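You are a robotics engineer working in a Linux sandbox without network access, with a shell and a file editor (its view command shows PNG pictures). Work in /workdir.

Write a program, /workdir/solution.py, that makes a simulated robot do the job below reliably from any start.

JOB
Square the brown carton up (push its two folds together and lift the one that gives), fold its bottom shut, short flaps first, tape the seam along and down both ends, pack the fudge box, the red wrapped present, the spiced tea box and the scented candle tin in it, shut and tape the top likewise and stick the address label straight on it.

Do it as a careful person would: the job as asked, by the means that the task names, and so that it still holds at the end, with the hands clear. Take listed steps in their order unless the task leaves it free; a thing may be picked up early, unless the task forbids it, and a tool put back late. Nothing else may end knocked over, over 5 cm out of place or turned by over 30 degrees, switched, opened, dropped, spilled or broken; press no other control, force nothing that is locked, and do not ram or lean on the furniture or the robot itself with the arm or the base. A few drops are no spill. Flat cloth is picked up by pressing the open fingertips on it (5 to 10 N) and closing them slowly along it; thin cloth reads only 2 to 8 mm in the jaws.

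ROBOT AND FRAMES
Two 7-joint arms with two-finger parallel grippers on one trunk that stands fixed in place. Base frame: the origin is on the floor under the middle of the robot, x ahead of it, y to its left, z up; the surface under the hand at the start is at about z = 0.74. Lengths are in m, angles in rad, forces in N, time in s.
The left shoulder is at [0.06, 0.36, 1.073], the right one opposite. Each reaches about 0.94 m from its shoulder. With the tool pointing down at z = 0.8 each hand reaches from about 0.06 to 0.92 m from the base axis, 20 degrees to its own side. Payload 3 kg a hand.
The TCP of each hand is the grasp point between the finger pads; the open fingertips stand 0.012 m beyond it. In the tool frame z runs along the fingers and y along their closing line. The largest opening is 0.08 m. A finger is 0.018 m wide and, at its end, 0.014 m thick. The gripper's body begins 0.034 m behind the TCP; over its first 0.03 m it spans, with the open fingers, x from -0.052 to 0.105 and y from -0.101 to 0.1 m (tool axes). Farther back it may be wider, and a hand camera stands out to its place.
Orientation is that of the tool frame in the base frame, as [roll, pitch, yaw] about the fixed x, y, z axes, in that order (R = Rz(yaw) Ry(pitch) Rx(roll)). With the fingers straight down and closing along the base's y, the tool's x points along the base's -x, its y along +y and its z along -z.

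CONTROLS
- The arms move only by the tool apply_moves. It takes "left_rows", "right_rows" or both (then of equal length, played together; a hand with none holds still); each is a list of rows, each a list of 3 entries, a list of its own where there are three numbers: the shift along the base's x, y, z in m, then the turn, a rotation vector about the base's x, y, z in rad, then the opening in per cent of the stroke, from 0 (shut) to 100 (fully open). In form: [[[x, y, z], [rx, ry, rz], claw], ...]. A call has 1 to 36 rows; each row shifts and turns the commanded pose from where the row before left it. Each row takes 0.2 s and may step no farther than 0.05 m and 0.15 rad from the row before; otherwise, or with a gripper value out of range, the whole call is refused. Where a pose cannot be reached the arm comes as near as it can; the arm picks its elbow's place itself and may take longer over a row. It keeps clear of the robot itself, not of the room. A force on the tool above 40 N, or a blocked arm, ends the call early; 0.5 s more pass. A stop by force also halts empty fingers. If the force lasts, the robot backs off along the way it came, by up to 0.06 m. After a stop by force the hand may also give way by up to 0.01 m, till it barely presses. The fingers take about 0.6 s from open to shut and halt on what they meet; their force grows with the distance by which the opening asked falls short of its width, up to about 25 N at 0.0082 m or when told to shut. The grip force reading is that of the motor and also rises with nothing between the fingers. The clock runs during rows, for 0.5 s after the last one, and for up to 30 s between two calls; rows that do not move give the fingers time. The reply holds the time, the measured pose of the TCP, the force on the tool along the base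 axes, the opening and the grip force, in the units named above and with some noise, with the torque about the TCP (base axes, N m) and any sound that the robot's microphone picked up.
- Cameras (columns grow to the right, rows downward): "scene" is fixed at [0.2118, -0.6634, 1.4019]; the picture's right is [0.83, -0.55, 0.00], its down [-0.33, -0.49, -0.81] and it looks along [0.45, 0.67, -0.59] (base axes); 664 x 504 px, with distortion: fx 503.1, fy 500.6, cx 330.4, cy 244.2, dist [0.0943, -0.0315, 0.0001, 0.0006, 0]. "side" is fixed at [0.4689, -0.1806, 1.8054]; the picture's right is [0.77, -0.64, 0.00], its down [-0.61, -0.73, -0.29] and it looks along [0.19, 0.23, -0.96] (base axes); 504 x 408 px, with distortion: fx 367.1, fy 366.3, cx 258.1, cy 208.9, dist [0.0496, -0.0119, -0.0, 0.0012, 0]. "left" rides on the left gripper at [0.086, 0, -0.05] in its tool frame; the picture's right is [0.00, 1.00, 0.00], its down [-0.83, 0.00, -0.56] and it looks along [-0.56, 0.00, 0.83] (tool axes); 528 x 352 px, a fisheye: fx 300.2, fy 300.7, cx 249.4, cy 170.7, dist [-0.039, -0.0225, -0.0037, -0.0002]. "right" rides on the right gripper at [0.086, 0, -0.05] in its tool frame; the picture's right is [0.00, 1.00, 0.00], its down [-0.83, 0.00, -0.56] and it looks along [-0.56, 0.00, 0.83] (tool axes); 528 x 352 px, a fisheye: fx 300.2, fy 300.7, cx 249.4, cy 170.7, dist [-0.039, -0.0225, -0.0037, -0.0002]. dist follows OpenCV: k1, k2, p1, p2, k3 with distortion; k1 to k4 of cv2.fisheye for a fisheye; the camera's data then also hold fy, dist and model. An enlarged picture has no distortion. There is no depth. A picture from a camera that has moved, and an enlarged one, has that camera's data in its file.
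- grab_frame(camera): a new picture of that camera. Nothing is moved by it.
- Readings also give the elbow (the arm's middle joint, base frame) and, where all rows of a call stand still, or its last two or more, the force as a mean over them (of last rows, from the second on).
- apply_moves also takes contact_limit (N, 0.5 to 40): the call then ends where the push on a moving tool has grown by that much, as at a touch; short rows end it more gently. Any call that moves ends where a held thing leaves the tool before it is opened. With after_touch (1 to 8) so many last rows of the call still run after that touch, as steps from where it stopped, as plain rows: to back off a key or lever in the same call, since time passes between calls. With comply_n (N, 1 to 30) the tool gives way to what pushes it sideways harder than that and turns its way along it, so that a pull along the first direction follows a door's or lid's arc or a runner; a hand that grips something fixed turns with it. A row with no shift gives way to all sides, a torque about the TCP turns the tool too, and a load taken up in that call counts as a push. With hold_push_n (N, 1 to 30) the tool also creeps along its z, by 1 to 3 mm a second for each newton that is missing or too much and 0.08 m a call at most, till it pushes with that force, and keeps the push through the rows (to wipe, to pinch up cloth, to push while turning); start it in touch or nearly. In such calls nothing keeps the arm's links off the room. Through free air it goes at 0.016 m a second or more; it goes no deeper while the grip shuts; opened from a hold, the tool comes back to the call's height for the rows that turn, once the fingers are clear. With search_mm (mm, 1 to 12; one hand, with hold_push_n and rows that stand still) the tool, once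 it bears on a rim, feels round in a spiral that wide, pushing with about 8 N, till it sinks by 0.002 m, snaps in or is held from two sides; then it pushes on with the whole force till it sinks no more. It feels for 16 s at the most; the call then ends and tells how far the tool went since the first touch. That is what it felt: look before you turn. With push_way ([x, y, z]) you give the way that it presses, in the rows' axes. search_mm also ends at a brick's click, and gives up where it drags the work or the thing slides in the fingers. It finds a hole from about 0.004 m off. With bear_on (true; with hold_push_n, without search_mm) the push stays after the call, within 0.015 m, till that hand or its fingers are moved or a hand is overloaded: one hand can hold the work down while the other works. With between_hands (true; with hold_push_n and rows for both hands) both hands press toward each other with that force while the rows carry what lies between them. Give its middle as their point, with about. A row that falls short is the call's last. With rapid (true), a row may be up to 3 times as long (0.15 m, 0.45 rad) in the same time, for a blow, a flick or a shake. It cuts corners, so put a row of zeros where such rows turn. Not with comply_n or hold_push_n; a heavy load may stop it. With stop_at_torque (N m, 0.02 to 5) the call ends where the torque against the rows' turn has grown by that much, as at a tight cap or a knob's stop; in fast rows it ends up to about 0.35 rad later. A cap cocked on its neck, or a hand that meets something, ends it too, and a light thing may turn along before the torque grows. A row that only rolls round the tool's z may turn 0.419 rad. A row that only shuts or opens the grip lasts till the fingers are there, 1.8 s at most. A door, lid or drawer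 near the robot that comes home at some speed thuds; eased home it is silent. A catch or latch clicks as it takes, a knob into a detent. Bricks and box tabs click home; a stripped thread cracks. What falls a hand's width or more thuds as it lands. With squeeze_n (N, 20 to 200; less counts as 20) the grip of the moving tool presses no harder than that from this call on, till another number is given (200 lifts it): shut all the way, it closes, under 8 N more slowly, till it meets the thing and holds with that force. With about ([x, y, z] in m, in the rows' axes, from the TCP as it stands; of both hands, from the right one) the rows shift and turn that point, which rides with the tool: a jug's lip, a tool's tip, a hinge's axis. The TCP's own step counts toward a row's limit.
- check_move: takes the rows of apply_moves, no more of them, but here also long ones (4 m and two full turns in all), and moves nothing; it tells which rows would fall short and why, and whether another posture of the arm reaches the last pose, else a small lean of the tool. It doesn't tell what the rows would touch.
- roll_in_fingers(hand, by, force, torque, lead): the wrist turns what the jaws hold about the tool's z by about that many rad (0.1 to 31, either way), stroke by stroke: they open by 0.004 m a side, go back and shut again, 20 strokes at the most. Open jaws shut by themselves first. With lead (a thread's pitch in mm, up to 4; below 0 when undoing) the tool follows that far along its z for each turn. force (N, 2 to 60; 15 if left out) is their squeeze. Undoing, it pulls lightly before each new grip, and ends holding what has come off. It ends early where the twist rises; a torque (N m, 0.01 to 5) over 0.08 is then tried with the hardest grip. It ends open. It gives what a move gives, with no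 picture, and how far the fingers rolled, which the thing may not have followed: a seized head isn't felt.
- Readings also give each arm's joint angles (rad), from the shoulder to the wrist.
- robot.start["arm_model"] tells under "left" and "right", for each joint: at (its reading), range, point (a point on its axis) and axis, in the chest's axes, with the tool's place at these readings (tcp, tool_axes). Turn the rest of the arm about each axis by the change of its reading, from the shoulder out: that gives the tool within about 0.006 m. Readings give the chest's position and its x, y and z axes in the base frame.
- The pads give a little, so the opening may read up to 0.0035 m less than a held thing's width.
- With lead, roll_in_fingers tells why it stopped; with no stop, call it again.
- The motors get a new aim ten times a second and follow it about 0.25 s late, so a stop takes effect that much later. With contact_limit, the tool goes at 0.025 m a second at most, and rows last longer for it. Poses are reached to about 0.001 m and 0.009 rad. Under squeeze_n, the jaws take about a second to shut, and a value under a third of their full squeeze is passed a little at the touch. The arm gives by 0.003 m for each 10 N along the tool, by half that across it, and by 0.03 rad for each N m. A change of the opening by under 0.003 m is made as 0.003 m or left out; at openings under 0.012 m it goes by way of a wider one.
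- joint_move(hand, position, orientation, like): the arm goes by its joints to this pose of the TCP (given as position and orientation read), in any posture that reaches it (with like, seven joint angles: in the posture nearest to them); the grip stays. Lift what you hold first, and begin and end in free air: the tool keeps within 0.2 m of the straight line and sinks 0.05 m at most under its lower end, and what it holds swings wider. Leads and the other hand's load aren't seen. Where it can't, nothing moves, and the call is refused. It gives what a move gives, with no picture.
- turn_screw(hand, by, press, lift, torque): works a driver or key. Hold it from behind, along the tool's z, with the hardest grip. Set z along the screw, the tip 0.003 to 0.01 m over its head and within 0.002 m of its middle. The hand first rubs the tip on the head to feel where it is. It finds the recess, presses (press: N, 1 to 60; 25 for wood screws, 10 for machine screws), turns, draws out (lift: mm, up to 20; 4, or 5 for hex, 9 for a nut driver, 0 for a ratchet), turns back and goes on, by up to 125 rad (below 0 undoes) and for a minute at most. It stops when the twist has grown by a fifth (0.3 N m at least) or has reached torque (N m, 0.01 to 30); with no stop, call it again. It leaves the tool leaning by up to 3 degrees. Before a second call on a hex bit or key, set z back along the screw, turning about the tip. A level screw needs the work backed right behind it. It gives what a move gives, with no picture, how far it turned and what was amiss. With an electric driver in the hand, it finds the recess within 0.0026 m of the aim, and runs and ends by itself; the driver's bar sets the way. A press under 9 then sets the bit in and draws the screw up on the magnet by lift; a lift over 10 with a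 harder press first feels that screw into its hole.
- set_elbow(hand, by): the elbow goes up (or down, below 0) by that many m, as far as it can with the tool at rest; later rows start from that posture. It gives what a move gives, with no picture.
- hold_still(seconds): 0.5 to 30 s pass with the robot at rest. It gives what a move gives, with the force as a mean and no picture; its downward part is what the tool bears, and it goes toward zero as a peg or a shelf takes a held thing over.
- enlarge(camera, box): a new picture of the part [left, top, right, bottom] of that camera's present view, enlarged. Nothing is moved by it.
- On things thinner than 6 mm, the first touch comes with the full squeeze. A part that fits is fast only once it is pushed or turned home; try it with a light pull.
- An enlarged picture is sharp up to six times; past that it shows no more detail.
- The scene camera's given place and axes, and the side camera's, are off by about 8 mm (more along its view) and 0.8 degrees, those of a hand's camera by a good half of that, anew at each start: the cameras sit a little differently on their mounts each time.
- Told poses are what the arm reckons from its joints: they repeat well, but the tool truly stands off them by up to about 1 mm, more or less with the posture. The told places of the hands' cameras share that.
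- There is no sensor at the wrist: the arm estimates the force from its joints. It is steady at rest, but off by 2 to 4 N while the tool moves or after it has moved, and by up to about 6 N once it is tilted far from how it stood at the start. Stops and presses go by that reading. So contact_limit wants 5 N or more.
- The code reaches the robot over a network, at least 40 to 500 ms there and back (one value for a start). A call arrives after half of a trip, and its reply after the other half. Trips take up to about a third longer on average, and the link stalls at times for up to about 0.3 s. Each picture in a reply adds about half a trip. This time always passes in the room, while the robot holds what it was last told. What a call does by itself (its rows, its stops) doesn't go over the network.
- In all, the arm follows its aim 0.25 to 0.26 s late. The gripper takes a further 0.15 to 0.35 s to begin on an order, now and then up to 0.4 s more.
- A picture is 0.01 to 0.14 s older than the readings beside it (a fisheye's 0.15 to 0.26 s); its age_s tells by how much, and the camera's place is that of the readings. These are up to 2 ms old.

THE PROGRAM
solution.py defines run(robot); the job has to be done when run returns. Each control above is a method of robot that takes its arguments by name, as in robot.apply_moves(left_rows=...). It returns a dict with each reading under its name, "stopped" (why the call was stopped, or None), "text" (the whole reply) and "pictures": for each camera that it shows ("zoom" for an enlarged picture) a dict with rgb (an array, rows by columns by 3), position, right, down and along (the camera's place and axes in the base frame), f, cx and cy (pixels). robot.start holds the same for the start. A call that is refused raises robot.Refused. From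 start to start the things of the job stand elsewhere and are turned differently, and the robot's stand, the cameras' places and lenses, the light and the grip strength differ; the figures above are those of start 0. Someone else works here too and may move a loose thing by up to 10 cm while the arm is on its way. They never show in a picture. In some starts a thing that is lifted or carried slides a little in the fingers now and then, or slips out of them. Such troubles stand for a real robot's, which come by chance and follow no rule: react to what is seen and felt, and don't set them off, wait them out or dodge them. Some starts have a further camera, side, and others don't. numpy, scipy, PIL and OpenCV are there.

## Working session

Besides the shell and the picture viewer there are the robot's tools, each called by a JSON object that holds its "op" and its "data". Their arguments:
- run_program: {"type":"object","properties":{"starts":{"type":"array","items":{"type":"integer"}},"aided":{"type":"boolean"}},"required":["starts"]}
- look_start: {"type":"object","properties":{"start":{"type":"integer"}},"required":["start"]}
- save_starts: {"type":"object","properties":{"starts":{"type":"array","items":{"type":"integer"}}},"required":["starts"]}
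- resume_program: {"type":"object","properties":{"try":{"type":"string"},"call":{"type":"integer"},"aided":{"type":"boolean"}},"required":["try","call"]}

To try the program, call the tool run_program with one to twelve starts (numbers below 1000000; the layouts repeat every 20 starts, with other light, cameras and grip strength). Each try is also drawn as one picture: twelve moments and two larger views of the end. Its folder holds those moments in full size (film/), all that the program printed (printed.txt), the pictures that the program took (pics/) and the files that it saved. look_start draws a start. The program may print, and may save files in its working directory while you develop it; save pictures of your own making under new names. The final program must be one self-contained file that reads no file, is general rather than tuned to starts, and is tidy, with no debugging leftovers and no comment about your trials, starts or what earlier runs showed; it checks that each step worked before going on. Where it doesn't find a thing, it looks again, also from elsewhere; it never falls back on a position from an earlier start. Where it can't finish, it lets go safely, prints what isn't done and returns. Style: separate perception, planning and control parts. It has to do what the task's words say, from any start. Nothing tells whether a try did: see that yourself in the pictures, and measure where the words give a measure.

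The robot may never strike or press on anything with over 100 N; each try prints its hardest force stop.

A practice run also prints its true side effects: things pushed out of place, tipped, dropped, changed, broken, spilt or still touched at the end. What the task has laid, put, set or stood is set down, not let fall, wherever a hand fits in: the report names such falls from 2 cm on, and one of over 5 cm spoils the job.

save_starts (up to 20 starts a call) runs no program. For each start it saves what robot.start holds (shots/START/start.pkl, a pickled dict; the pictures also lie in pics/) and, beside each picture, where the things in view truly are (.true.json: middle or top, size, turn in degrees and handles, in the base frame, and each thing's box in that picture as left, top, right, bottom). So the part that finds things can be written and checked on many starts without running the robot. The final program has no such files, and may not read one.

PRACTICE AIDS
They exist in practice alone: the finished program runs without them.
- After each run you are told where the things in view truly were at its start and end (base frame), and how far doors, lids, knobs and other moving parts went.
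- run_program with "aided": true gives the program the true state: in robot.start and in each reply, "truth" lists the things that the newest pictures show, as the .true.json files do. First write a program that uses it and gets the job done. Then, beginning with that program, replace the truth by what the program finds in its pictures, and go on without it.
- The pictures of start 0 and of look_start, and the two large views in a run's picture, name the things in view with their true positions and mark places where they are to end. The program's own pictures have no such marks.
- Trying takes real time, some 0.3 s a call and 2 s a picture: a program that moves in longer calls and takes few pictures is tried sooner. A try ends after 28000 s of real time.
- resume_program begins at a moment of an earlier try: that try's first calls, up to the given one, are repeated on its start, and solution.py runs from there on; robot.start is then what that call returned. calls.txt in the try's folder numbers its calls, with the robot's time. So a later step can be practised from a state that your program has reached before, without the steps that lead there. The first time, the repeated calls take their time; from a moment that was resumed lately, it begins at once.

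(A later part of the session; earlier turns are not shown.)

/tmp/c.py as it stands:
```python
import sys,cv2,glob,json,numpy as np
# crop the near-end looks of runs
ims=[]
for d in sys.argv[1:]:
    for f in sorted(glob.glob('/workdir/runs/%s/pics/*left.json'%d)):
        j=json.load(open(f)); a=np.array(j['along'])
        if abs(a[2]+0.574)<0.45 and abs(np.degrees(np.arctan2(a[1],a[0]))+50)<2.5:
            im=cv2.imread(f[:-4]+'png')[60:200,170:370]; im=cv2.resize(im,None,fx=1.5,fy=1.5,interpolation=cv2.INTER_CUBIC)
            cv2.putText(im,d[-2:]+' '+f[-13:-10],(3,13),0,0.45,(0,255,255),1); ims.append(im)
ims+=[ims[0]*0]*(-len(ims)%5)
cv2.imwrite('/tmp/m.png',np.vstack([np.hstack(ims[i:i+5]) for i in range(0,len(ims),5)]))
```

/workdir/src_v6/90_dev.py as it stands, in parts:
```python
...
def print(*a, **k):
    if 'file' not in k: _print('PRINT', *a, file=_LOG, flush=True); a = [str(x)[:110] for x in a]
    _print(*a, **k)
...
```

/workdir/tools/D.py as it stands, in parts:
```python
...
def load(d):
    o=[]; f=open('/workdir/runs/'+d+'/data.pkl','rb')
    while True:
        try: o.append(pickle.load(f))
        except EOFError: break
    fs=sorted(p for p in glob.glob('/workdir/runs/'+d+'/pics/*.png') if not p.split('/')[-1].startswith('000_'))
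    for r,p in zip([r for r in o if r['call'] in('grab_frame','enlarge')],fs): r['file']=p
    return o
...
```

```bash
cd /workdir && cat tools/s.sh tools/f.sh tools/b.sh; cat src/30_plan.py
```

```text
#!/bin/bash
# very compact log: s.sh run [from] [to]
cd /workdir; sed -e 's/ [bflr][Wbt]=-\?[0-9]*//g; s/L\[[^]]*\] o[0-9.]* //; s/ q[-0-9.]* g[0-9]* / /; s/ y\([-0-9]*\)\.0/ y\1/g; s/, 0\.866\]/]/; s/:[0-9]\{4\}//' runs/$1/log.txt | grep -v ' look ' | grep -v 'fold_long\|set_elbow\|joint_move\|clamp_carton\|release_carton' | cut -c1-${4:-150} | sed -n ${2:-1},${3:-60}p
#!/bin/bash
# final build
cd /workdir; cat src/[1-6]*.py > solution.py; python3 -m py_compile solution.py
#!/bin/bash
# b.sh [extra files] : dev build with logging
cd /workdir; cat src/[1-6]*.py src/90_dev.py "$@" > solution.py; python3 -m py_compile solution.py

# ======================================================================== planning

FLAT_PLACE = Place((0.57, -0.105, TABLE), 0)          # clear of the mat and the tape gun
BOTTOM_PLACE = Place((0.617, -0.085, TABLE), -11.5)   # where both arms reach all of the upturned carton
TOP_PLACE = Place((0.59, -0.086, TABLE), -12)         # and all of the upright one
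ASIDE_PLACE = Place((0.53, -0.055, TABLE), -10)       # where the right arm reaches past it
SQUARING_TURN = 4                                     # of the carton, as its bottom flaps pull it square
TRAVEL_HEIGHT = 1.08


def look_pose(target, distance, bearing, tilt=26):
    """A hand whose camera sees `target` above the fingers, looking along `bearing`."""
    sight = sin(tilt) * heading(bearing) - cos(tilt) * Z
    R = rot(Z, bearing) @ rot(Y, 26 - tilt) @ DOWN
    return Pose(np.asarray(target) - distance * sight - R @ CAMERA_AT, R, 100)


def carton_looks(middle, distance=0.41):
    """Ways for both hands to look at the carton, the best first."""
    return [{hand: look_pose(middle, distance + farther, -bearing * SIDE[hand], tilt) for hand in HANDS}
            for farther, bearing, tilt in ((0, 65, 31), (0.04, 40, 38))]


def thing_looks(thing, place):
    """Ways to look at a thing on the table, the best first."""
    if thing == FLAT:
        return carton_looks(place.p, 0.48)
    hand, distance, tilt = {GUN: ('right', 0.34, 20), LABEL: ('left', 0.24, 26)}.get(thing, ('left', 0.33, 26))
    tilt += np.interp(place.p[0], [0.78, 0.96], [0, 22])
    return [{hand: look_pose(place.p, distance + farther, -bearing * SIDE[hand], tilt)}
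            for farther, bearing in ((0, 0), (0.04, 45), (0.06, -30))]


def table_looks():
    """Views of the whole table from differently turned hands."""
    targets = {hand: TABLE_MIDDLE + [-0.02, -0.07 + 0.29 * SIDE[hand], 0.04] for hand in HANDS}
    sides = [{hand: look_pose(targets[hand], distance, bearing - 10 * SIDE[hand], tilt) for hand in HANDS}
             for bearing, tilt, distance in ((0, 48, 0.40), (50, 26, 0.36), (10, 8, 0.36), (-20, 22, 0.42), (-55, 30, 0.35))]
    return sides + carton_looks(TABLE_MIDDLE - [0.05, 0.1, 0], 0.48)[:1]


def tape_looks(carton):
    """Each hand looks at one end wall."""
    return {'left': look_pose(carton.at(-0.11, 0, -0.03), 0.27, -50, 55),
            'right': look_pose(carton.at(0.11, 0, -0.03), 0.27, 115, 50)}


def held_looks(carton):
    """Ways for the right hand to look at the carton while the left one holds it shut."""
    return [look_pose(carton.at(0.02, 0, -0.04), 0.38, bearing, tilt) for bearing, tilt in ((112, 42), (85, 48))]


def park_pose(hand):
    return Pose(np.array([0.5, -0.04 + 0.36 * SIDE[hand], TRAVEL_HEIGHT]), rot(Z, -45 * SIDE[hand]) @ DOWN)


def drag_poses(flat, lift=0.0):
    """Both hands' fingertips pressed on the flat carton, whose folds run along u."""
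    return {hand: Pose(flat.at(0, 0.01 + 0.11 * SIDE[hand], 0.0192 + lift),
                       tool_axes(-Z, SIDE[hand] * flat.v), 70) for hand in HANDS}


# opening angle, rise of the left fold, squeeze, lean of the left and of the right hand
SQUARING = ((0, 0, .012, -10, 2), (1, 1, .012, -10, 2), (2, 2, .012, -10, 2), (4, 4, .012, -10, 2),
            (8, 8, .012, -10, 2), (15, 12, .008, -5, 2), (25, 15, .003, 0, 5), (40, 16, 0, 10, 10),
            (60, 24, 0, 20, 20), (75, 30, 0, 35, 30), (90, 34, 0, 45, 35))
OVERBEND = 0.0425   # each hand's way past square, from where the folds spring back to square
FOLD_HOLD = 0.012    # the folds are held this far from their middle, towards the bottom flaps


def fold_poses(flat, opened, rise, squeeze, left_lean, right_lean):
    """The fingers' sides against the two folds while the carton rocks on the crease between them."""
    crease = flat.at(-FOLD_HOLD, -0.035)
    fall = opened - rise
    contact = {'left': crease + (0.22 * cos(rise) + 0.001 - squeeze) * flat.v + (0.0055 + 0.22 * sin(rise)) * Z,
               'right': crease - (0.15 * cos(fall) - squeeze) * flat.v + (0.005 + 0.15 * sin(fall)) * Z}
    poses = {}
    for hand, lean, depth in (('left', left_lean, 0.006), ('right', right_lean, 0.0045)):
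        R = rot(flat.u, -SIDE[hand] * lean) @ tool_axes(-Z, SIDE[hand] * flat.v)
        poses[hand] = Pose(contact[hand] - R @ [-0.009, 0, TIP - depth], R, 48)
    return poses


def upending(flat):
    """Hand poses that lift the opened carton and stand it on its top flaps, and its middle then."""
    held = fold_poses(flat, *SQUARING[-1])
    axis = flat.at(-FOLD_HOLD, -0.006, 0.129)
    standing = TABLE + FLAP + WALL / 2 + FOLD_HOLD - axis[2]
    path = []
    for turn, rise in ((0, 0.045), (30, 0.055), (60, 0.05), (90, 0.035), (90, standing)):
        Q = rot(flat.v, turn)
        path.append({hand: Pose(axis + Q @ (pose.p - axis) + rise * Z - 0.008 * SIDE[hand] * flat.v, Q @ pose.R)
                     for hand, pose in held.items()})
    return path, axis


def flap_pinch(carton):
    return Pose(carton.hinge('left')[0] + 0.062 * Z, tool_axes(-Z, -carton.u), 45)


def flap_touch(carton, flap, angle, outside, lean, along=0.0, gap=0.0, grip=70, splay=0.0, overlap=0.018):
    """Fingers that lean outwards and touch a flap near its edge, from outside or from inside.

    `splay` leans the hand to its left as well, away from the other arm."""
    hinge, inward = carton.hinge(flap)
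    side = 1 if outside else -1
    reach = sin(angle) * inward + cos(angle) * Z
    face = sin(angle) * Z - cos(angle) * inward
    shaft = cos(lean) * Z - sin(lean) * inward
    out = -cos(lean) * inward - sin(lean) * Z
    if side * (angle + lean) < 0:
        tip = hinge + FLAP * reach + side * (0.0108 + gap) * out - overlap * shaft
    else:
        tip = hinge + (FLAP - overlap) * reach + side * (0.0108 + gap) * face
    return Pose(tip + 0.004 * shaft + along * carton.u, rot(out, splay) @ tool_axes(-shaft, out), grip)


def angles_between(start, end, step=12):
    return np.linspace(start, end, int(abs(end - start) / step) + 2)


def flap_sweep(carton, flap, start, end, outside, lean, **options):
    return [flap_touch(carton, flap, a, outside, lean, **options) for a in angles_between(start, end)]


def short_flap_push(carton, flap, angle, gap=0.0):
    lean, splay = np.interp(angle, [-10, 50], [4, 22]), np.interp(angle, [-50, -10], [10, 0])
    overlap = np.interp(angle, [-50, -10, 10, 60], [0.018, 0.009, 0.009, 0.018])
    return flap_touch(carton, flap, angle, True, lean, gap=gap, splay=splay, overlap=overlap)


def crease_press(carton, flap, angle):
    """Fingertips that press a short flap past shut, so that it springs back less."""
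    hinge, inward = carton.hinge(flap)
    depth = 0.024
    corner = hinge + (depth + 0.002) / np.tan(np.radians(angle - 90)) * inward - depth * Z
    R = tool_axes(-cos(16) * Z + sin(16) * inward, -inward)
    return Pose(corner - R @ [0.009, 0, TIP], R, 70)


def short_flap_hold(carton):
    """The gripper's body lies across both short flaps, leaving room for the right flap."""
    return Pose(carton.at(0, 0.036, -0.040), tool_axes(-Z, carton.v), 0)


HOLD_AT = -0.082    # where along the seam the left hand holds the long flaps down


def left_flap_push(carton, angle, gap=0.0):
    """Shut fingers behind the left flap, turned so that they can open across the seam afterwards."""
    hinge, inward = carton.hinge('left')
    lean = np.interp(angle, [-60, 20], [22, 0])
    reach = sin(angle) * inward + cos(angle) * Z
    face = sin(angle) * Z - cos(angle) * inward
    shaft = cos(lean) * Z - sin(lean) * inward
    out = -cos(lean) * inward - sin(lean) * Z
    if angle < -lean:
        tip = hinge + FLAP * reach + (0.016 + gap) * out - 0.016 * shaft
    else:
        tip = hinge + (FLAP - 0.018) * reach + 0.0058 * face + 0.010 * out
    return Pose(tip + 0.008 * shaft + HOLD_AT * carton.u, tool_axes(-shaft, -carton.u), 0)


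def seam_hold(carton, across, lift, grip):
    """Fingertips that part across the seam, with the hand leaning out over the near end."""
    R = rot(carton.v, -28) @ tool_axes(-Z, -carton.u)
    return Pose(carton.at(HOLD_AT - 0.009, across, BOARD / 2 + lift) - R @ [0.009, 0, TIP], R, grip)


def top_hold(carton, along, across, lean, lift):
    """Fingertips on the shut flaps, with the hand leaning out of the tape gun's way."""
    shaft = cos(lean) * Z + sin(lean) * carton.v
    return Pose(carton.at(along, across, 0.002 + lift) + TIP * shaft, tool_axes(-shaft, carton.v), 60)


# The gun is too nose-heavy for the pads alone, so the hand leans till the handle's end lies under it.
GUN_HOLD = rot(Y, -17.5) @ DOWN


def gun_grasp(gun):
    return Pose(gun.at(*GUN_GRIP), rot(Z, gun.yaw) @ GUN_HOLD, 55)


def is_behind(gun, carton):
    hub, end = gun.at(*GUN_HUB), gun.at(-0.15)
    return min(hub[0] - 0.06, end[0]) > carton.p[0] + 0.09 and hub[1] > -0.28


def way_home(start, goal, turn):
    """Points on the gun's way, each with how far it has turned by then. It turns late, when it has room.

    A handle that would sweep over the carton's place is first taken round it."""
    if turn < 20:
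        return [(start + t * (goal - start), turn * t * t) for t in np.linspace(0, 1, 9)]
    corner = np.array([start[0], min(start[1], goal[1] + 0.035), start[2]])
    return ([(a + t * (b - a), 0) for a, b in ((start, corner), (corner, goal)) for t in (0, 0.25, 0.5, 0.75)]
            + [(goal, turned) for turned in np.linspace(0, turn, 5)])


def gun_drag(gun, home):
    """Fingertips that press on the gun's hub and slide it home.

    Far from the shoulder the hand leans, and farther still it takes the roll's near rim."""
    upturned = gun.lie == UPTURNED_GUN
    start, goal = (place.at(GUN_HUB[0], 0 if upturned else GUN_HUB[1], gun.p[2] - place.p[2] + 0.03) for place in (gun, home))
    inward, out = unit((home.at(-0.04, -0.09) - start) * [1, 1, 0]), (start - SHOULDER['right']) * [1, 1, 0]
    short = np.clip(np.linalg.norm(out) - 0.855, 0, 0.04)
    grip = 32 if upturned else np.interp(short, [0.01, 0.04], [70, 32])
    path = []
    for point, turned in way_home(start - short * unit(out), goal, np.clip(wrap(home.yaw - gun.yaw), -110, 110)):
        lean = np.interp(np.linalg.norm((point - SHOULDER['right'])[:2]), [0.70, 0.86], [0, 38])
        R = rot(Z, turned) @ tool_axes(-cos(lean) * Z - sin(lean) * inward, inward)
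        path.append(Pose(point - R @ [0.009 * min(1, lean / 10), 0, TIP], R, grip))
    return path


def gun_tipping(gun, home):
    """A gun that stands on its edge is taken by the roll, carried home and tipped over onto its plate."""
    side = gun.lie.side

    def hold(place, tipped=0, lift=0.0):
        Q = rot(place.u, side * tipped)
        rim = place.at(GUN_HUB[0], -0.026 * side, TABLE + lift - place.p[2])
        return Pose(rim + Q @ (0.025 * side * place.v + 0.09 * Z), Q @ tool_axes(sin(20) * place.u - cos(20) * Z, -place.u))

    stand = Place(home.at(0, 0.065 * side), home.yaw + 8 * side)
    way = way_home(gun.p, home.p, stand.yaw - wrap(gun.yaw, about=45))
    carrying = [hold(place, lift=0.012) for place in [Place(point, gun.yaw + turned) for point, turned in way] + [stand]]
    return hold(gun), carrying, [hold(stand, tipped, 0.001) for tipped in range(0, 37, 6)]


def gun_flip(gun, home):
    """Held by the handle's end, the gun swings in the jaws: it is raised till it hangs, turned and laid down again."""
    end, length = np.array([-0.128, 0.0175, 0]), 0.284
    R = rot(Z, gun.yaw) @ DOWN
    raising = [Pose(gun.at(*end) + length * ((1 - cos(a)) * gun.u + sin(a) * Z) - 0.007 * Z, rot(gun.v, -0.6 * a) @ R)
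               for a in range(0, 76, 15)]
    above = raising[-1].p * [1, 1, 0] + (TABLE + length + 0.05) * Z
    turning = [Pose(above, rot(Z, a) @ R) for a in (0, 90, 180 - gun.yaw)]
    goal = Place(home.at(*end * [1, -1, 1]) * [1, 1, 0] + TABLE * Z, 0)
    laying = [Pose(goal.at(along, 0, up), rot(goal.v, -lean) @ tool_axes(-Z, goal.u)) for along, up, lean in
              ((0.22, 0.31, 30), (0.2, 0.27, 30), (0.125, 0.235, 30), (0.055, 0.17, 25), (0.016, 0.095, 15), (0, 0.032, 5))]
    return raising, turning + laying[:1], laying[1:]


def gun_pose(carton, along, up, pitch, wind=0.0, across=0.0):
    """The hand that holds the gun's roller at a point of the seam's plane, nose down by `pitch`.

    The jaws give like a spring about their axis; `wind` turns the hand on, to press with that spring."""
    axes = rot(Z, carton.yaw) @ rot(Y, pitch) @ rot(X, 90)
    return Pose(carton.at(along, across, up) + axes @ (GUN_GRIP - GUN_ROLLER), rot(carton.v, wind) @ axes @ GUN_HOLD)


def gun_upright(carton):
    """The gun is turned nose down low over the free table beside the carton."""
    return gun_pose(carton, 0.16, TABLE + 0.07 - carton.p[2], 86, across=-0.26)


def gun_aside(carton):
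    """After the cut the gun goes round the carton's corner, so that it is carried back low over the table."""
    return [gun_pose(carton, -0.17, -0.05, 74, across=-0.125),
            gun_pose(carton, -0.04, TABLE + 0.07 - carton.p[2], 62, across=-0.17)]


def gun_path(carton, marks, step):
    path = []
    for a, b in zip(np.array(marks[:-1]), np.array(marks[1:])):
        n = int(np.ceil(max(np.hypot(*(b - a)[:2]) / step, abs(b[2] - a[2]) / 4, abs(b[3] - a[3]) / 1.5, 1)))
        path += [gun_pose(carton, *(a + (b - a) * k / n)) for k in range(1, n + 1)]
    return path


# the roller's way as (along the seam, above the rim, pitch of the gun, wind)
TAPE_READY = (0.142, -0.040, 86, 0)
TAPE_START = [TAPE_READY, (0.122, -0.040, 86, 0), (0.122, -0.040, 86, 8)]
TAPE_UP = [TAPE_START[-1], (0.122, -0.015, 84, 8), (0.121, -0.002, 72, 3), (0.119, 0.007, 64, 1),
           (0.113, 0.011, 62, 0), (0.075, 0.011, 62, 0)]
TAPE_ALONG = [TAPE_UP[-1], (-0.095, 0.011, 62, 0)]


def tape_finish(squeeze):
    """The ways round the near edge, down the wall, through the cut and clear. Weak jaws give more and go deeper."""
    wall, low = np.interp(squeeze, [20, 40], [-0.115, -0.1205]), np.interp(squeeze, [20, 40], [-0.046, -0.060])
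    over = [TAPE_ALONG[-1], (-0.136, 0.011, 62, 0), (-0.136, 0.004, 45, 0), (-0.132, -0.002, 16, 0), (-0.122, -0.003, 11, 0)]
    down = [over[-1], (wall, -0.008, 11, 0), (wall, low, 11, 0)]
    cut = [down[-1], (-0.122, -0.060, 35, 0), (-0.1235, -0.060, 51, 0)]
    leave = [cut[-1], (-0.145, -0.060, 58, 0), (-0.235, -0.050, 80, 0)]
    return over, down, cut, leave


def is_cramped(carton):
    """Whether the right arm would have to fold too far to take the gun round the near edge."""
    poses = gun_path(carton, tape_finish(30)[0], 0.004)
    return min(np.linalg.norm(pose.p - HAND_LENGTH * pose.R[:, 2] - SHOULDER['right']) for pose in poses) < ARM_FOLD


def clamp_poses(carton, height, pitch=12, roll=0, gap=-0.004):
    """Level hands whose fingertips face each other on the long walls, rolled about their common axis."""
    poses = {}
    for hand in HANDS:
        out = SIDE[hand] * carton.v
        R = rot(np.cross(out, Z), pitch) @ rot(carton.v, -roll) @ tool_axes(-out, Z)
        touch = np.array([*carton.p[:2], height]) + (HALF_SHORT + BOARD / 2 + gap) * out
        poses[hand] = Pose(touch + (0.004 + 0.005 * sin(pitch)) * out - 0.008 * R[:, 2], R, 80)
    return poses


# Where an item goes: the hand's place along and across the seam, its lean along the seam (to
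# pass the short wall), its lean from the camera's side and how far off its middle the item is held.
Slot = namedtuple('Slot', 'along across lean tilt off_middle')
SLOTS = {FUDGE.name: Slot(0.057, -0.004, 20, 9, 0), PRESENT.name: Slot(-0.057, -0.004, -20, 9, 0),
         TEA.name: Slot(0, -0.006, 0, 8, 0.018), CANDLE.name: Slot(0, 0.042, 0, 20, 0)}
GRASP_DEPTH = 0.001    # of the TCP below an item's top


def item_grasp(place):
    """`place` is the middle of the item's top; the camera looks along u."""
    item = place.lie
    slot = SLOTS[item.name]
    R = rot(place.v, slot.tilt) @ tool_axes(-Z, -place.u)
    return Pose(place.at(-slot.off_middle, 0, -GRASP_DEPTH), R, 100 * (item.width + 0.026) / STROKE)


def item_release(item, carton):
    slot = SLOTS[item.name]
    R = rot(carton.v, -slot.lean) @ rot(carton.u, slot.tilt) @ tool_axes(-Z, carton.v)
    hang = (item.height - GRASP_DEPTH) * cos(slot.lean) + item.width / 2 * abs(sin(slot.lean))
    height = max(TABLE + 0.009 + hang, 0.793 if slot.lean else 0)
    return Pose(np.array([*carton.at(slot.along, slot.across)[:2], height]), R)


LABEL_BITE = 0.010    # how far in from its end the label is pinched


def label_hand(place, along, up, pitch, grip=None):
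    """Fingertips at a point over the label's middle line, closing across the label's face."""
    fingers = cos(pitch) * place.u - sin(pitch) * Z
    return Pose(place.at(along, 0, up) - TIP * fingers, tool_axes(fingers, place.v), grip)


def label_press(place, along, lift, lean, grip):
    shaft = cos(lean) * Z + sin(lean) * place.u
    return Pose(place.at(along, 0, lift + 0.009 * abs(sin(lean))) + TIP * shaft,
                tool_axes(-shaft, place.u if lean > 0 else -place.u), grip)


def label_place(carton):
    return Place(carton.at(0, 0.035, BOARD / 2), carton.yaw)
```

```bash
cd /workdir && python3 /tmp/c.py 117_start1{02..13} && ls runs/117_start102 runs/117_start102/film && python3 -c "
import cv2; print(cv2.imread('/tmp/m.png').shape)"
```

```text
runs/117_start102:
calls.txt
film
film.png
pics
printed.txt
solution.py

runs/117_start102/film:
00_0s.png
01_41s.png
02_65s.png
03_114s.png
04_147s.png
05_185s.png
06_235s.png
07_296s.png
08_376s.png
09_492s.png
10_609s.png
11_758s.png
(1050, 1500, 3)
```

View /tmp/m.png

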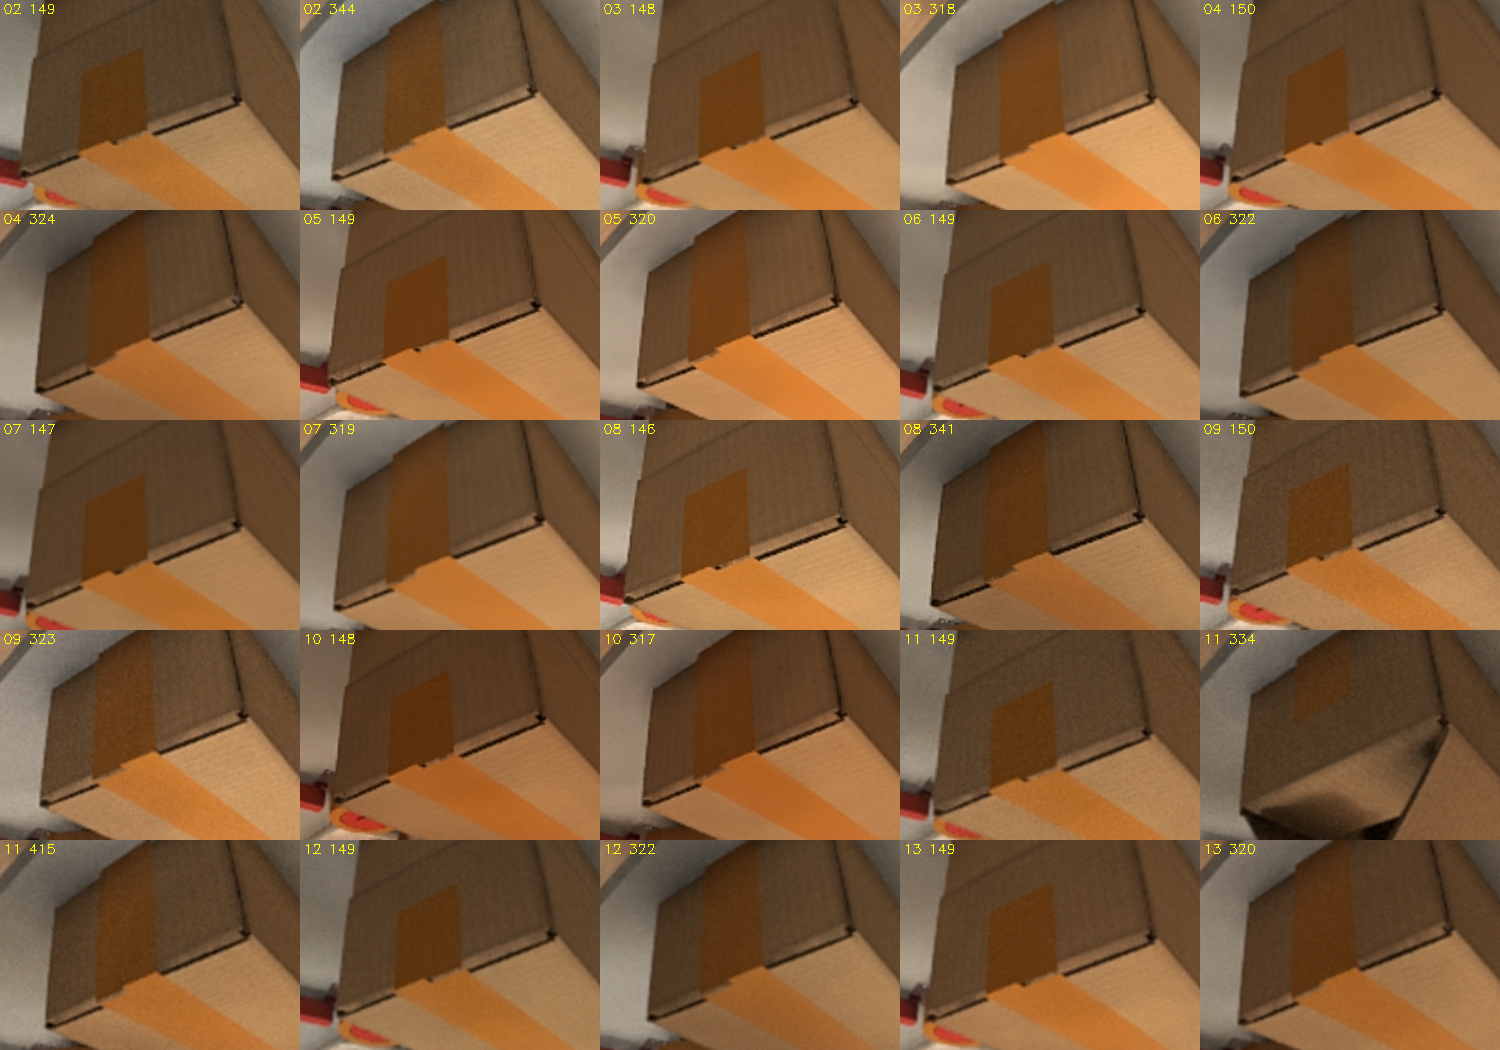

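```bash
cd /workdir && cat > /tmp/c2.py <<'EOF'
import sys,cv2,glob,json,numpy as np
ims=[]
for d in sys.argv[1:]:
    for f in sorted(glob.glob('/workdir/runs/%s/pics/*right.json'%d)):
        j=json.load(open(f)); a=np.array(j['along'])
        if abs(a[2]+0.643)<0.03 and abs(np.degrees(np.arctan2(a[1],a[0]))-115)<1.5:
            im=cv2.imread(f[:-4]+'png')[60:200,150:350]; im=cv2.resize(im,None,fx=1.5,fy=1.5,interpolation=cv2.INTER_CUBIC)
            cv2.putText(im,d[-2:]+' '+f[-14:-11],(3,13),0,0.45,(0,255,255),1); ims.append(im)
print(len(ims))
ims+=[ims[0]*0]*(-len(ims)%5)
cv2.imwrite('/tmp/m2.png',np.vstack([np.hstack(ims[i:i+5]) for i in range(0,len(ims),5)]))
EOF
python3 /tmp/c2.py 117_start1{02..13}; cat src/50_job.py | sed -n 1,420p
```

```text
0

# ============================================================================= job

GENTLE, LOOSE, FIRM = 20, 25, 200    # squeeze of the jaws in N
TRIES = 3


def is_off(place, goal, distance, turn):
    return np.linalg.norm((place.p - goal.p)[:2]) > distance or abs(wrap(place.yaw - goal.yaw)) > turn


class Job:
    def __init__(self, robot):
        self.arms = Arms(robot)
        self.eyes = Eyes(self.arms)
        self.places = {}        # where each thing was last seen
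        self.carton = None
        self.carton_goal = BOTTOM_PLACE
        self.gun_home = None

    def repeat(self, action, check, hands=HANDS, tries=TRIES):
        """Does `action` till `check`, which names a fault or gives None, finds nothing amiss."""
        for _ in range(tries):
            try:
                action()
            except Trouble as trouble:
                print('Trouble: %s' % trouble)
                self.withdraw(*hands)
            try:
                fault = check()
            except Trouble as trouble:
                fault = str(trouble)
            if not fault:
                return
            print('Fault: %s' % fault)
        raise Failure(fault)

    def withdraw(self, *hands):
        """Raises the hands clear of the work."""
        for hand in hands:
            self.arms.adopt_measured(hand)
            self.arms.move(**{hand: Pose(raised(hand, self.arms.aim[hand], 1.03))}, step=0.02, may_stop=True, may_miss=True)

    # --------------------------------------------------------------------- looking

    def look(self, **poses):
        arms = self.arms
        arms.travel(**poses, wait=1, may_miss=True)
        if arms.jammed:
            for hand in arms.jammed:
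                arms.go_by_joints(hand, park_pose(hand), EASY_JOINTS)
            arms.travel(**poses, wait=1, may_miss=True)
        return [self.eyes.view(hand) for hand in poses]

    def survey(self):
        views = self.eyes.calibrate([view for poses in table_looks() for view in self.look(**poses)])
        for thing in (FLAT, GUN, LABEL, *ITEMS):
            self.places[thing] = self.eyes.find(views[-2:] + views[6:8] + views[2:4], [thing])
        self.gun_home = self.places[GUN] or self.find(GUN)

    def find(self, thing, hands=HANDS):
        """Looks where the thing was last seen, from several sides if need be, and then all over the table."""
        near, place = self.places.get(thing), None
        for poses in thing_looks(thing, near) if near else ():
            place = place or self.eyes.find(self.look(**poses), [near.lie], near)
        self.places[thing] = place or self.search(thing, hands)
        return self.places[thing]

    def search(self, thing, hands):
        """Finds a thing that may be anywhere and lie on any of its sides; what may be it is looked at closely."""
        lies, ruled_out = lies_of(thing), []
        demands = dict(least=0.55, tinted=0.8) if thing == GUN else dict(least=0.62)
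        for looks in (table_looks()[1::2], table_looks()[::2]):
            views = [view for poses in looks for view in self.look(**{hand: poses[hand] for hand in hands})]
            for _ in range(TRIES):
                near = self.eyes.find(views, lies, ruled_out=ruled_out, least=0.45)
                if not near:
                    break
                closer = [view for poses in thing_looks(thing, near) for view in self.look(**poses)]
                place = self.eyes.find(closer, lies, near, reach=0.06, **demands)
                if place:
                    return place
                ruled_out.append(near.p)
        raise Trouble('the %s was not found' % getattr(thing, 'name', thing))

    def hover_over(self, thing, hand, hover, height):
        """Brings the hand to the thing and gives its place as seen from there, in case it was moved."""
        for _ in range(TRIES):
            place = self.find(thing, [hand])
            self.arms.travel(**{hand: hover(place)}, height=height, wait=1)
            place = self.eyes.confirm(self.eyes.view(hand), place)
            if place:
                self.places[thing] = None
                return place
        raise Trouble('the %s does not stay in place' % getattr(thing, 'name', thing))

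    def find_carton(self):
        for poses in carton_looks(self.carton.p):
            views = self.look(**poses)
            self.arms.unwind(*HANDS)
            carton = self.eyes.carton(views, self.carton)
            if carton:
                self.carton = carton
                return views
        raise Trouble('the standing carton was not found')

    def find_held_carton(self):
        views = []
        for pose in held_looks(self.carton):
            views += self.look(right=pose)
            carton = self.eyes.carton(views, self.carton)
            if carton and carton.is_shut():
                self.carton = carton
                return
        raise Trouble('the long flaps are not down')

    # ------------------------------------------------------------------ setting up

    def drag_flat(self):
        arms, flat = self.arms, self.find(FLAT)
        arms.travel(**drag_poses(flat, 0.02), height=0.9)
        arms.move(**drag_poses(flat, 0.006), step=0.008)
        arms.move(**drag_poses(flat), step=0.002, wait=1)
        way = [Place(flat.p + t * (FLAT_PLACE.p - flat.p), flat.yaw + t * (FLAT_PLACE.yaw - flat.yaw))
               for t in np.linspace(0.2, 1, 5)]
        arms.move_both([drag_poses(place) for place in way], step=0.012, turn=0.06)
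        self.places[FLAT] = Place(FLAT_PLACE.p, FLAT_PLACE.yaw, FLAT)

    def flat_fault(self):
        if is_off(self.find(FLAT), FLAT_PLACE, 0.018, 4):
            return 'the flat carton is not where it can be opened'

    def open_carton(self):
        """Pushes the folds together, lifts the one that gives, stands the carton up and bends it square."""
        self.repeat(self.drag_flat, self.flat_fault)
        arms, flat = self.arms, self.places[FLAT]
        path, middle = upending(flat)
        self.carton = Carton((*middle[:2], RIM_ON_FLAPS), flat.yaw + 62, 8)
        ready = fold_poses(flat, 0, 0, -0.006, *SQUARING[0][3:])
        arms.travel(**{hand: shifted(pose, 0.02 * Z) for hand, pose in ready.items()}, height=0.9)
        arms.move(**{hand: shifted(pose, 0.004 * Z) for hand, pose in ready.items()}, step=0.008)
        arms.move(**ready, step=0.001)
        try:
            arms.move(**fold_poses(flat, *SQUARING[0]), step=0.006, turn=0.06)
            if arms.clamping(flat.v) < 10:
                raise Trouble('the fingers missed the folds')
            for stages in (SQUARING[1:3], SQUARING[3:5], SQUARING[5:]):
                arms.move_both([fold_poses(flat, *stage) for stage in stages], step=0.006, turn=0.06)
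            if arms.clamping(flat.v) > 15:
                raise Trouble('the fold did not give')
            arms.move_both(path, step=0.01, turn=0.06)
            arms.part(flat.v, -OVERBEND, step=0.005)
            arms.robot.hold_still(seconds=14)
            arms.part(flat.v, OVERBEND, step=0.008)
        finally:
            arms.part(flat.v, 0.018, step=0.008, may_stop=True)
        arms.shift(0.24 * Z)

    def opening_fault(self):
        self.find_carton()

    def carry_carton(self):
        """Takes the carton by a flap to where it is taped."""
        arms, carton = self.arms, self.carton
        goal = Carton((*BOTTOM_PLACE.p[:2], carton.p[2]), BOTTOM_PLACE.yaw - SQUARING_TURN)
        take, put = flap_pinch(carton), flap_pinch(goal)._replace(grip=None)
        arms.travel(left=shifted(take, 0.04 * Z), right=park_pose('right'))
        arms.move(left=take, step=0.015)
        try:
            arms.grip('left', 0, squeeze_n=GENTLE)
            arms.move(left=[shifted(take._replace(grip=None), 0.02 * Z), shifted(put, 0.02 * Z), put], step=0.015, turn=0.08)
        finally:
            arms.grip('left', 45)
        self.carton = goal

    def carrying_fault(self):
        self.find_carton()
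        if is_off(self.carton, Place(BOTTOM_PLACE.p, BOTTOM_PLACE.yaw - SQUARING_TURN), 0.012, 4):
            return 'the carton is not where it can be taped'

    def set_up(self):
        self.repeat(self.open_carton, self.opening_fault)
        self.repeat(self.carry_carton, self.carrying_fault)

    # ----------------------------------------------------------------------- flaps

    def spread_flaps(self, flaps):
        """`flaps` gives each hand one of two opposite flaps, so that their pushes cancel."""
        arms, carton = self.arms, self.carton.squared(0.5)
        push = dict(outside=False, lean=18, splay=6 if 'far' in flaps.values() else 0)
        inside = {hand: flap_touch(carton, flap, 0, gap=0.008, **push) for hand, flap in flaps.items()}
        arms.travel(**{hand: shifted(pose, 0.04 * Z) for hand, pose in inside.items()})
        arms.move(**{hand: [inside[hand]] + flap_sweep(carton, flap, 0, -130, **push)
                     + flap_sweep(carton, flap, -118, -50, gap=0.003, **push) for hand, flap in flaps.items()})
        self.carton.flaps.update(dict.fromkeys(flaps.values(), SPREAD))

    def flap_fault(self, flaps, angle):
        self.find_carton()
        for flap in flaps:
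            if abs(self.carton.flaps[flap] - angle) > 22:
                return 'the %s flap stands at %.0f degrees instead of %.0f' % (flap, self.carton.flaps[flap], angle)

    def spread(self, **flaps):
        self.repeat(lambda: self.spread_flaps(flaps), lambda: self.flap_fault(flaps.values(), SPREAD))

    def fold_short_flaps(self):
        arms, carton = self.arms, self.carton.squared()
        flaps = {'left': 'near', 'right': 'far'}
        start = min(carton.flaps['near'], carton.flaps['far'])
        start -= 12 * (start < -20)
        behind = {hand: short_flap_push(carton, flap, start, gap=0.012) for hand, flap in flaps.items()}
        arms.travel(**{hand: shifted(pose, 0.05 * Z) for hand, pose in behind.items()})
        arms.move(**{hand: [behind[hand]] + [short_flap_push(carton, flap, a) for a in angles_between(start, 70)]
                     + [crease_press(carton, flap, 125)] for hand, flap in flaps.items()}, step=0.015, wait=1)
        arms.move(**{hand: short_flap_push(carton, flap, 40) for hand, flap in flaps.items()}, step=0.02)
        self.carton.flaps.update(near=CREASED, far=CREASED)

    def fold_long_flaps(self):
        """Ends with the left hand holding both flaps down."""
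        arms, carton = self.arms, self.carton.squared()
        left_start, right_start = (min(carton.flaps[flap] - 25, 40) for flap in ('left', 'right'))
        push = dict(outside=True, lean=35, along=0.075, grip=0)
        behind = flap_touch(carton, 'right', right_start, gap=0.015, **push)
        if carton.flaps['right'] < 20:
            hold = short_flap_hold(carton)
            arms.travel(left=shifted(hold, 0.09 * Z), right=shifted(behind, 0.08 * Z))
            arms.move(left=hold, right=behind, step=0.012)
            arms.move(right=flap_sweep(carton, 'right', right_start, 50, **push))
            arms.move(left=shifted(hold, 0.10 * Z + 0.015 * carton.v), step=0.02)
        else:
            arms.travel(left=park_pose('left'), right=behind)
        behind = left_flap_push(carton, left_start, gap=0.015)
        arms.travel(left=shifted(behind, 0.10 * Z), height=0.9)
        arms.move(left=behind, right=flap_sweep(carton, 'right', 60, 82, **push), step=0.02)
        arms.move(right=flap_touch(carton, 'right', SHUT, **push), step=0.003)
        arms.bear_down('right', 18)
        arms.move(left=[left_flap_push(carton, a) for a in angles_between(left_start, 88)] + [seam_hold(carton, 0.026, 0, 0)])
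        arms.grip('left', 40)
        arms.move(left=[seam_hold(carton, 0.016, 0, 60), seam_hold(carton, 0.006, 0, 90)], step=0.005, wait=1)
        arms.move(left=seam_hold(carton, 0.006, -0.003, 90), step=0.005)
        arms.shift(0.06 * Z - 0.03 * carton.v, ['right'])
        arms.bear_down('left', 16)
        self.carton = Carton(carton.p, carton.yaw, 0, dict.fromkeys(FLAPS, SHUT))

    # ------------------------------------------------------------------------ tape

    def drag_gun(self, gun):
        arms, path = self.arms, gun_drag(gun, self.gun_home)
        arms.travel(right=shifted(path[0], 0.03 * Z), height=self.carton.p[2] + 0.1)
        arms.lift_elbow('right')
        arms.move(right=path[0], step=0.008)
        arms.bear_down('right', 14)
        sunk = arms.aim['right'].p - path[0].p
        arms.move(right=[shifted(pose, sunk) for pose in path[1:]], step=0.012, turn=0.08, hold_push_n=14, push_way=[0, 0, -1])
        self.withdraw('right')

    def tip_gun_over(self, gun):
        arms = self.arms
        grasp, carrying, tipping = gun_tipping(gun, self.gun_home)
        arms.travel(right=shifted(grasp, 0.05 * Z)._replace(grip=100), height=self.carton.p[2] + 0.1)
        arms.move(right=grasp, step=0.01)
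        arms.grip('right', 0, squeeze_n=LOOSE)
        try:
            arms.move(right=carrying, step=0.025)
            arms.move(right=tipping, step=0.008)
        finally:
            arms.grip('right', 100)
        arms.shift(-0.06 * tipping[-1].R[:, 2], ['right'], step=0.008)

    def flip_gun(self, gun):
        arms = self.arms
        raising, turning, laying = gun_flip(gun, self.gun_home)
        arms.travel(right=shifted(raising[0], 0.04 * Z)._replace(grip=60), height=0.9)
        arms.move(right=raising[0], step=0.01)
        arms.grip('right', 0, squeeze_n=LOOSE)
        try:
            arms.move(right=raising[1:], step=0.015)
            arms.move(right=turning, step=0.02)
            arms.move(right=laying, step=0.01)
        finally:
            arms.grip('right', 60)

    def holds_gun(self):
        return self.arms.holds('right', HANDLE_WIDTH)

    def lay_gun_down(self, height, hover):
        """Carries the gun home at `height` and lowers it slowly from `hover` above its place."""
        arms, grasp = self.arms, gun_grasp(self.gun_home)._replace(grip=None)
        arms.travel(right=shifted(grasp, hover * Z), height=height)
        arms.move(right=shifted(grasp, 0.001 * Z), step=0.005, may_stop=True)
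        arms.grip('right', 60)
        self.places[GUN] = self.gun_home

    def rescue_gun(self):
        """Takes a gun that is still held clear of the carton and lays it down, with room for it to have slid in the jaws."""
        if self.holds_gun():
            lifted = shifted(self.arms.aim['right'], 0.04 * Z)
            aside = min(0, -0.27 - self.carton.local(lifted.p)[1]) * self.carton.v
            self.arms.move(right=[lifted, shifted(lifted, aside)], step=0.03, may_stop=True, may_miss=True)
            self.lay_gun_down(0.93, 0.1)

    def bring_gun_home(self):
        """One step towards the gun lying in its place with the roll up."""
        if self.holds_gun():
            return self.rescue_gun()
        gun, home = self.places[GUN] or self.find(GUN, ['right']), self.gun_home
        if is_behind(gun, self.carton) and is_off(self.carton, ASIDE_PLACE, 0.03, 15):
            self.slide_carton(ASIDE_PLACE)
        self.places[GUN] = None
        if gun.lie in EDGED_GUNS:
            self.tip_gun_over(gun)
            self.places[GUN] = home
        elif gun.lie == GUN or is_off(gun, home, 0.035, 18):
            self.drag_gun(gun)
            self.places[GUN] = Place(home.p, home.yaw, gun.lie)
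        else:
            self.flip_gun(gun)
            self.places[GUN] = home

    def gun_fault(self):
        gun = None if self.holds_gun() else self.find(GUN, ['right'])
        if not gun or gun.lie != GUN or is_off(gun, self.gun_home, 0.035, 18):
            return 'the tape gun does not lie in its place'

    def tidy_gun(self):
        if self.holds_gun() or self.gun_fault():
            self.repeat(self.bring_gun_home, self.gun_fault, tries=7)
            self.find_carton()

    def fetch_gun(self):
        arms = self.arms
        gun = self.hover_over(GUN, 'right', lambda place: shifted(gun_grasp(place), 0.08 * Z), 0.9)
        arms.move(right=[shifted(gun_grasp(gun), 0.04 * Z), gun_grasp(gun)], step=0.01)
        arms.grip('right', 0, squeeze_n=FIRM)
        if not self.holds_gun():
            arms.grip('right', 60)
            raise Trouble('the tape gun was missed')
        arms.shift(0.11 * Z, ['right'], step=0.02)
        arms.travel(right=gun_upright(self.carton), height=0)
        arms.move(right=gun_pose(self.carton, 0.158, -0.03, 86), step=0.025)
        arms.move(right=gun_pose(self.carton, *TAPE_READY), step=0.01)
        if not self.eyes.gun_is_seated(self.eyes.view('right')):
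            raise Trouble('the tape gun has slid in the jaws')
        arms.true_up('right')

    def hold_top(self, along, across, lean, force):
        arms = self.arms
        arms.move(left=[shifted(arms.aim['left'], 0.025 * Z), top_hold(self.carton, along, across, lean, 0.03)])
        arms.true_up('left')
        arms.move(left=top_hold(self.carton, along, across, lean, 0.004), step=0.012)
        arms.bear_down('left', force, rows=10)

    def draw_tape(self):
        """Up the far end, along the seam and down the near end, where the tape is cut."""
        arms, carton = self.arms, self.carton
        arms.move(right=gun_path(carton, TAPE_START, 0.003), wait=2)
        for wind in (12, 16, 20):
            if 'rip' not in arms.heard:
                arms.move(right=gun_pose(carton, *TAPE_START[-1][:3], wind), turn=0.03, wait=2)
        if 'rip' not in arms.heard:
            arms.move(right=gun_pose(carton, *TAPE_READY), step=0.005, turn=0.06)
            raise Trouble('the tape did not take on the wall')
        arms.move(right=gun_path(carton, TAPE_UP, 0.005), wait=2)
        self.hold_top(0, 0.058, 40, 16)
        arms.move(right=gun_path(carton, TAPE_ALONG, 0.008), wait=2)
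        self.hold_top(0.065, 0.005, 26, 20)
        over, down, cut, leave = tape_finish(arms.squeeze('right'))
        for marks, step in ((over, 0.004), (down, 0.004), (cut, 0.005)):
            arms.move(right=gun_path(carton, marks, step), wait=2)
        arms.lift_elbow('right')
        arms.move(right=gun_path(carton, leave, 0.008) + gun_aside(carton), step=0.035)

    def tape_shut(self):
        self.tidy_gun()
        if min(self.carton.flaps.values()) > 0 and is_off(self.carton, self.carton_goal, 0.008, 2.5):
            self.slide_carton(self.carton_goal)
        self.fold_long_flaps()
        self.find_held_carton()
        if is_off(self.carton, self.carton_goal, 0.028, 6) or is_cramped(self.carton):
            raise Trouble('the carton has slid out of reach')
        try:
            self.fetch_gun()
            self.draw_tape()
            self.lay_gun_down(0.88, 0.025)
        finally:
            self.rescue_gun()

    def tape_fault(self):
        views = self.look(**tape_looks(self.carton)) + self.find_carton()
        if not self.carton.is_shut():
            return 'the flaps did not stay shut'
        bare = self.eyes.bare_parts(views, self.carton)
        if bare:
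            return 'there is no tape on the ' + ' and the '.join(bare)

    def shut_and_tape(self):
        self.repeat(self.fold_short_flaps, lambda: self.flap_fault(('near', 'far'), CREASED))
        self.repeat(self.tape_shut, self.tape_fault, tries=5)

    def close_bottom(self):
        self.spread(left='left', right='right')
        self.shut_and_tape()

    # ----------------------------------------------------------- moving the carton

    def clamp_carton(self):
        """Takes the carton between the hands and gives the height at which they hold it."""
        arms, carton = self.arms, self.carton
        height = max(carton.p[2] - 0.09, TABLE + 0.075)
        arms.travel(**clamp_poses(carton, height + 0.13, gap=0.04))
        arms.move(**clamp_poses(carton, height, gap=0.015))
        arms.move(**clamp_poses(carton, height), step=0.005, wait=2)
        if arms.clamping(carton.v) < 5:
            arms.part(carton.v, 0.03, step=0.008)
            raise Trouble('the hands missed the carton')
        return height

    def release_carton(self, height, pitch=12, roll=0):
        arms, carton = self.arms, self.carton
        arms.move(**clamp_poses(carton, height, pitch, roll), step=0.004)Traceback (most recent call last):
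  File "/tmp/c2.py", line 10, in <module>
    ims+=[ims[0]*0]*(-len(ims)%5)
          ~~~^^^
IndexError: list index out of range
```

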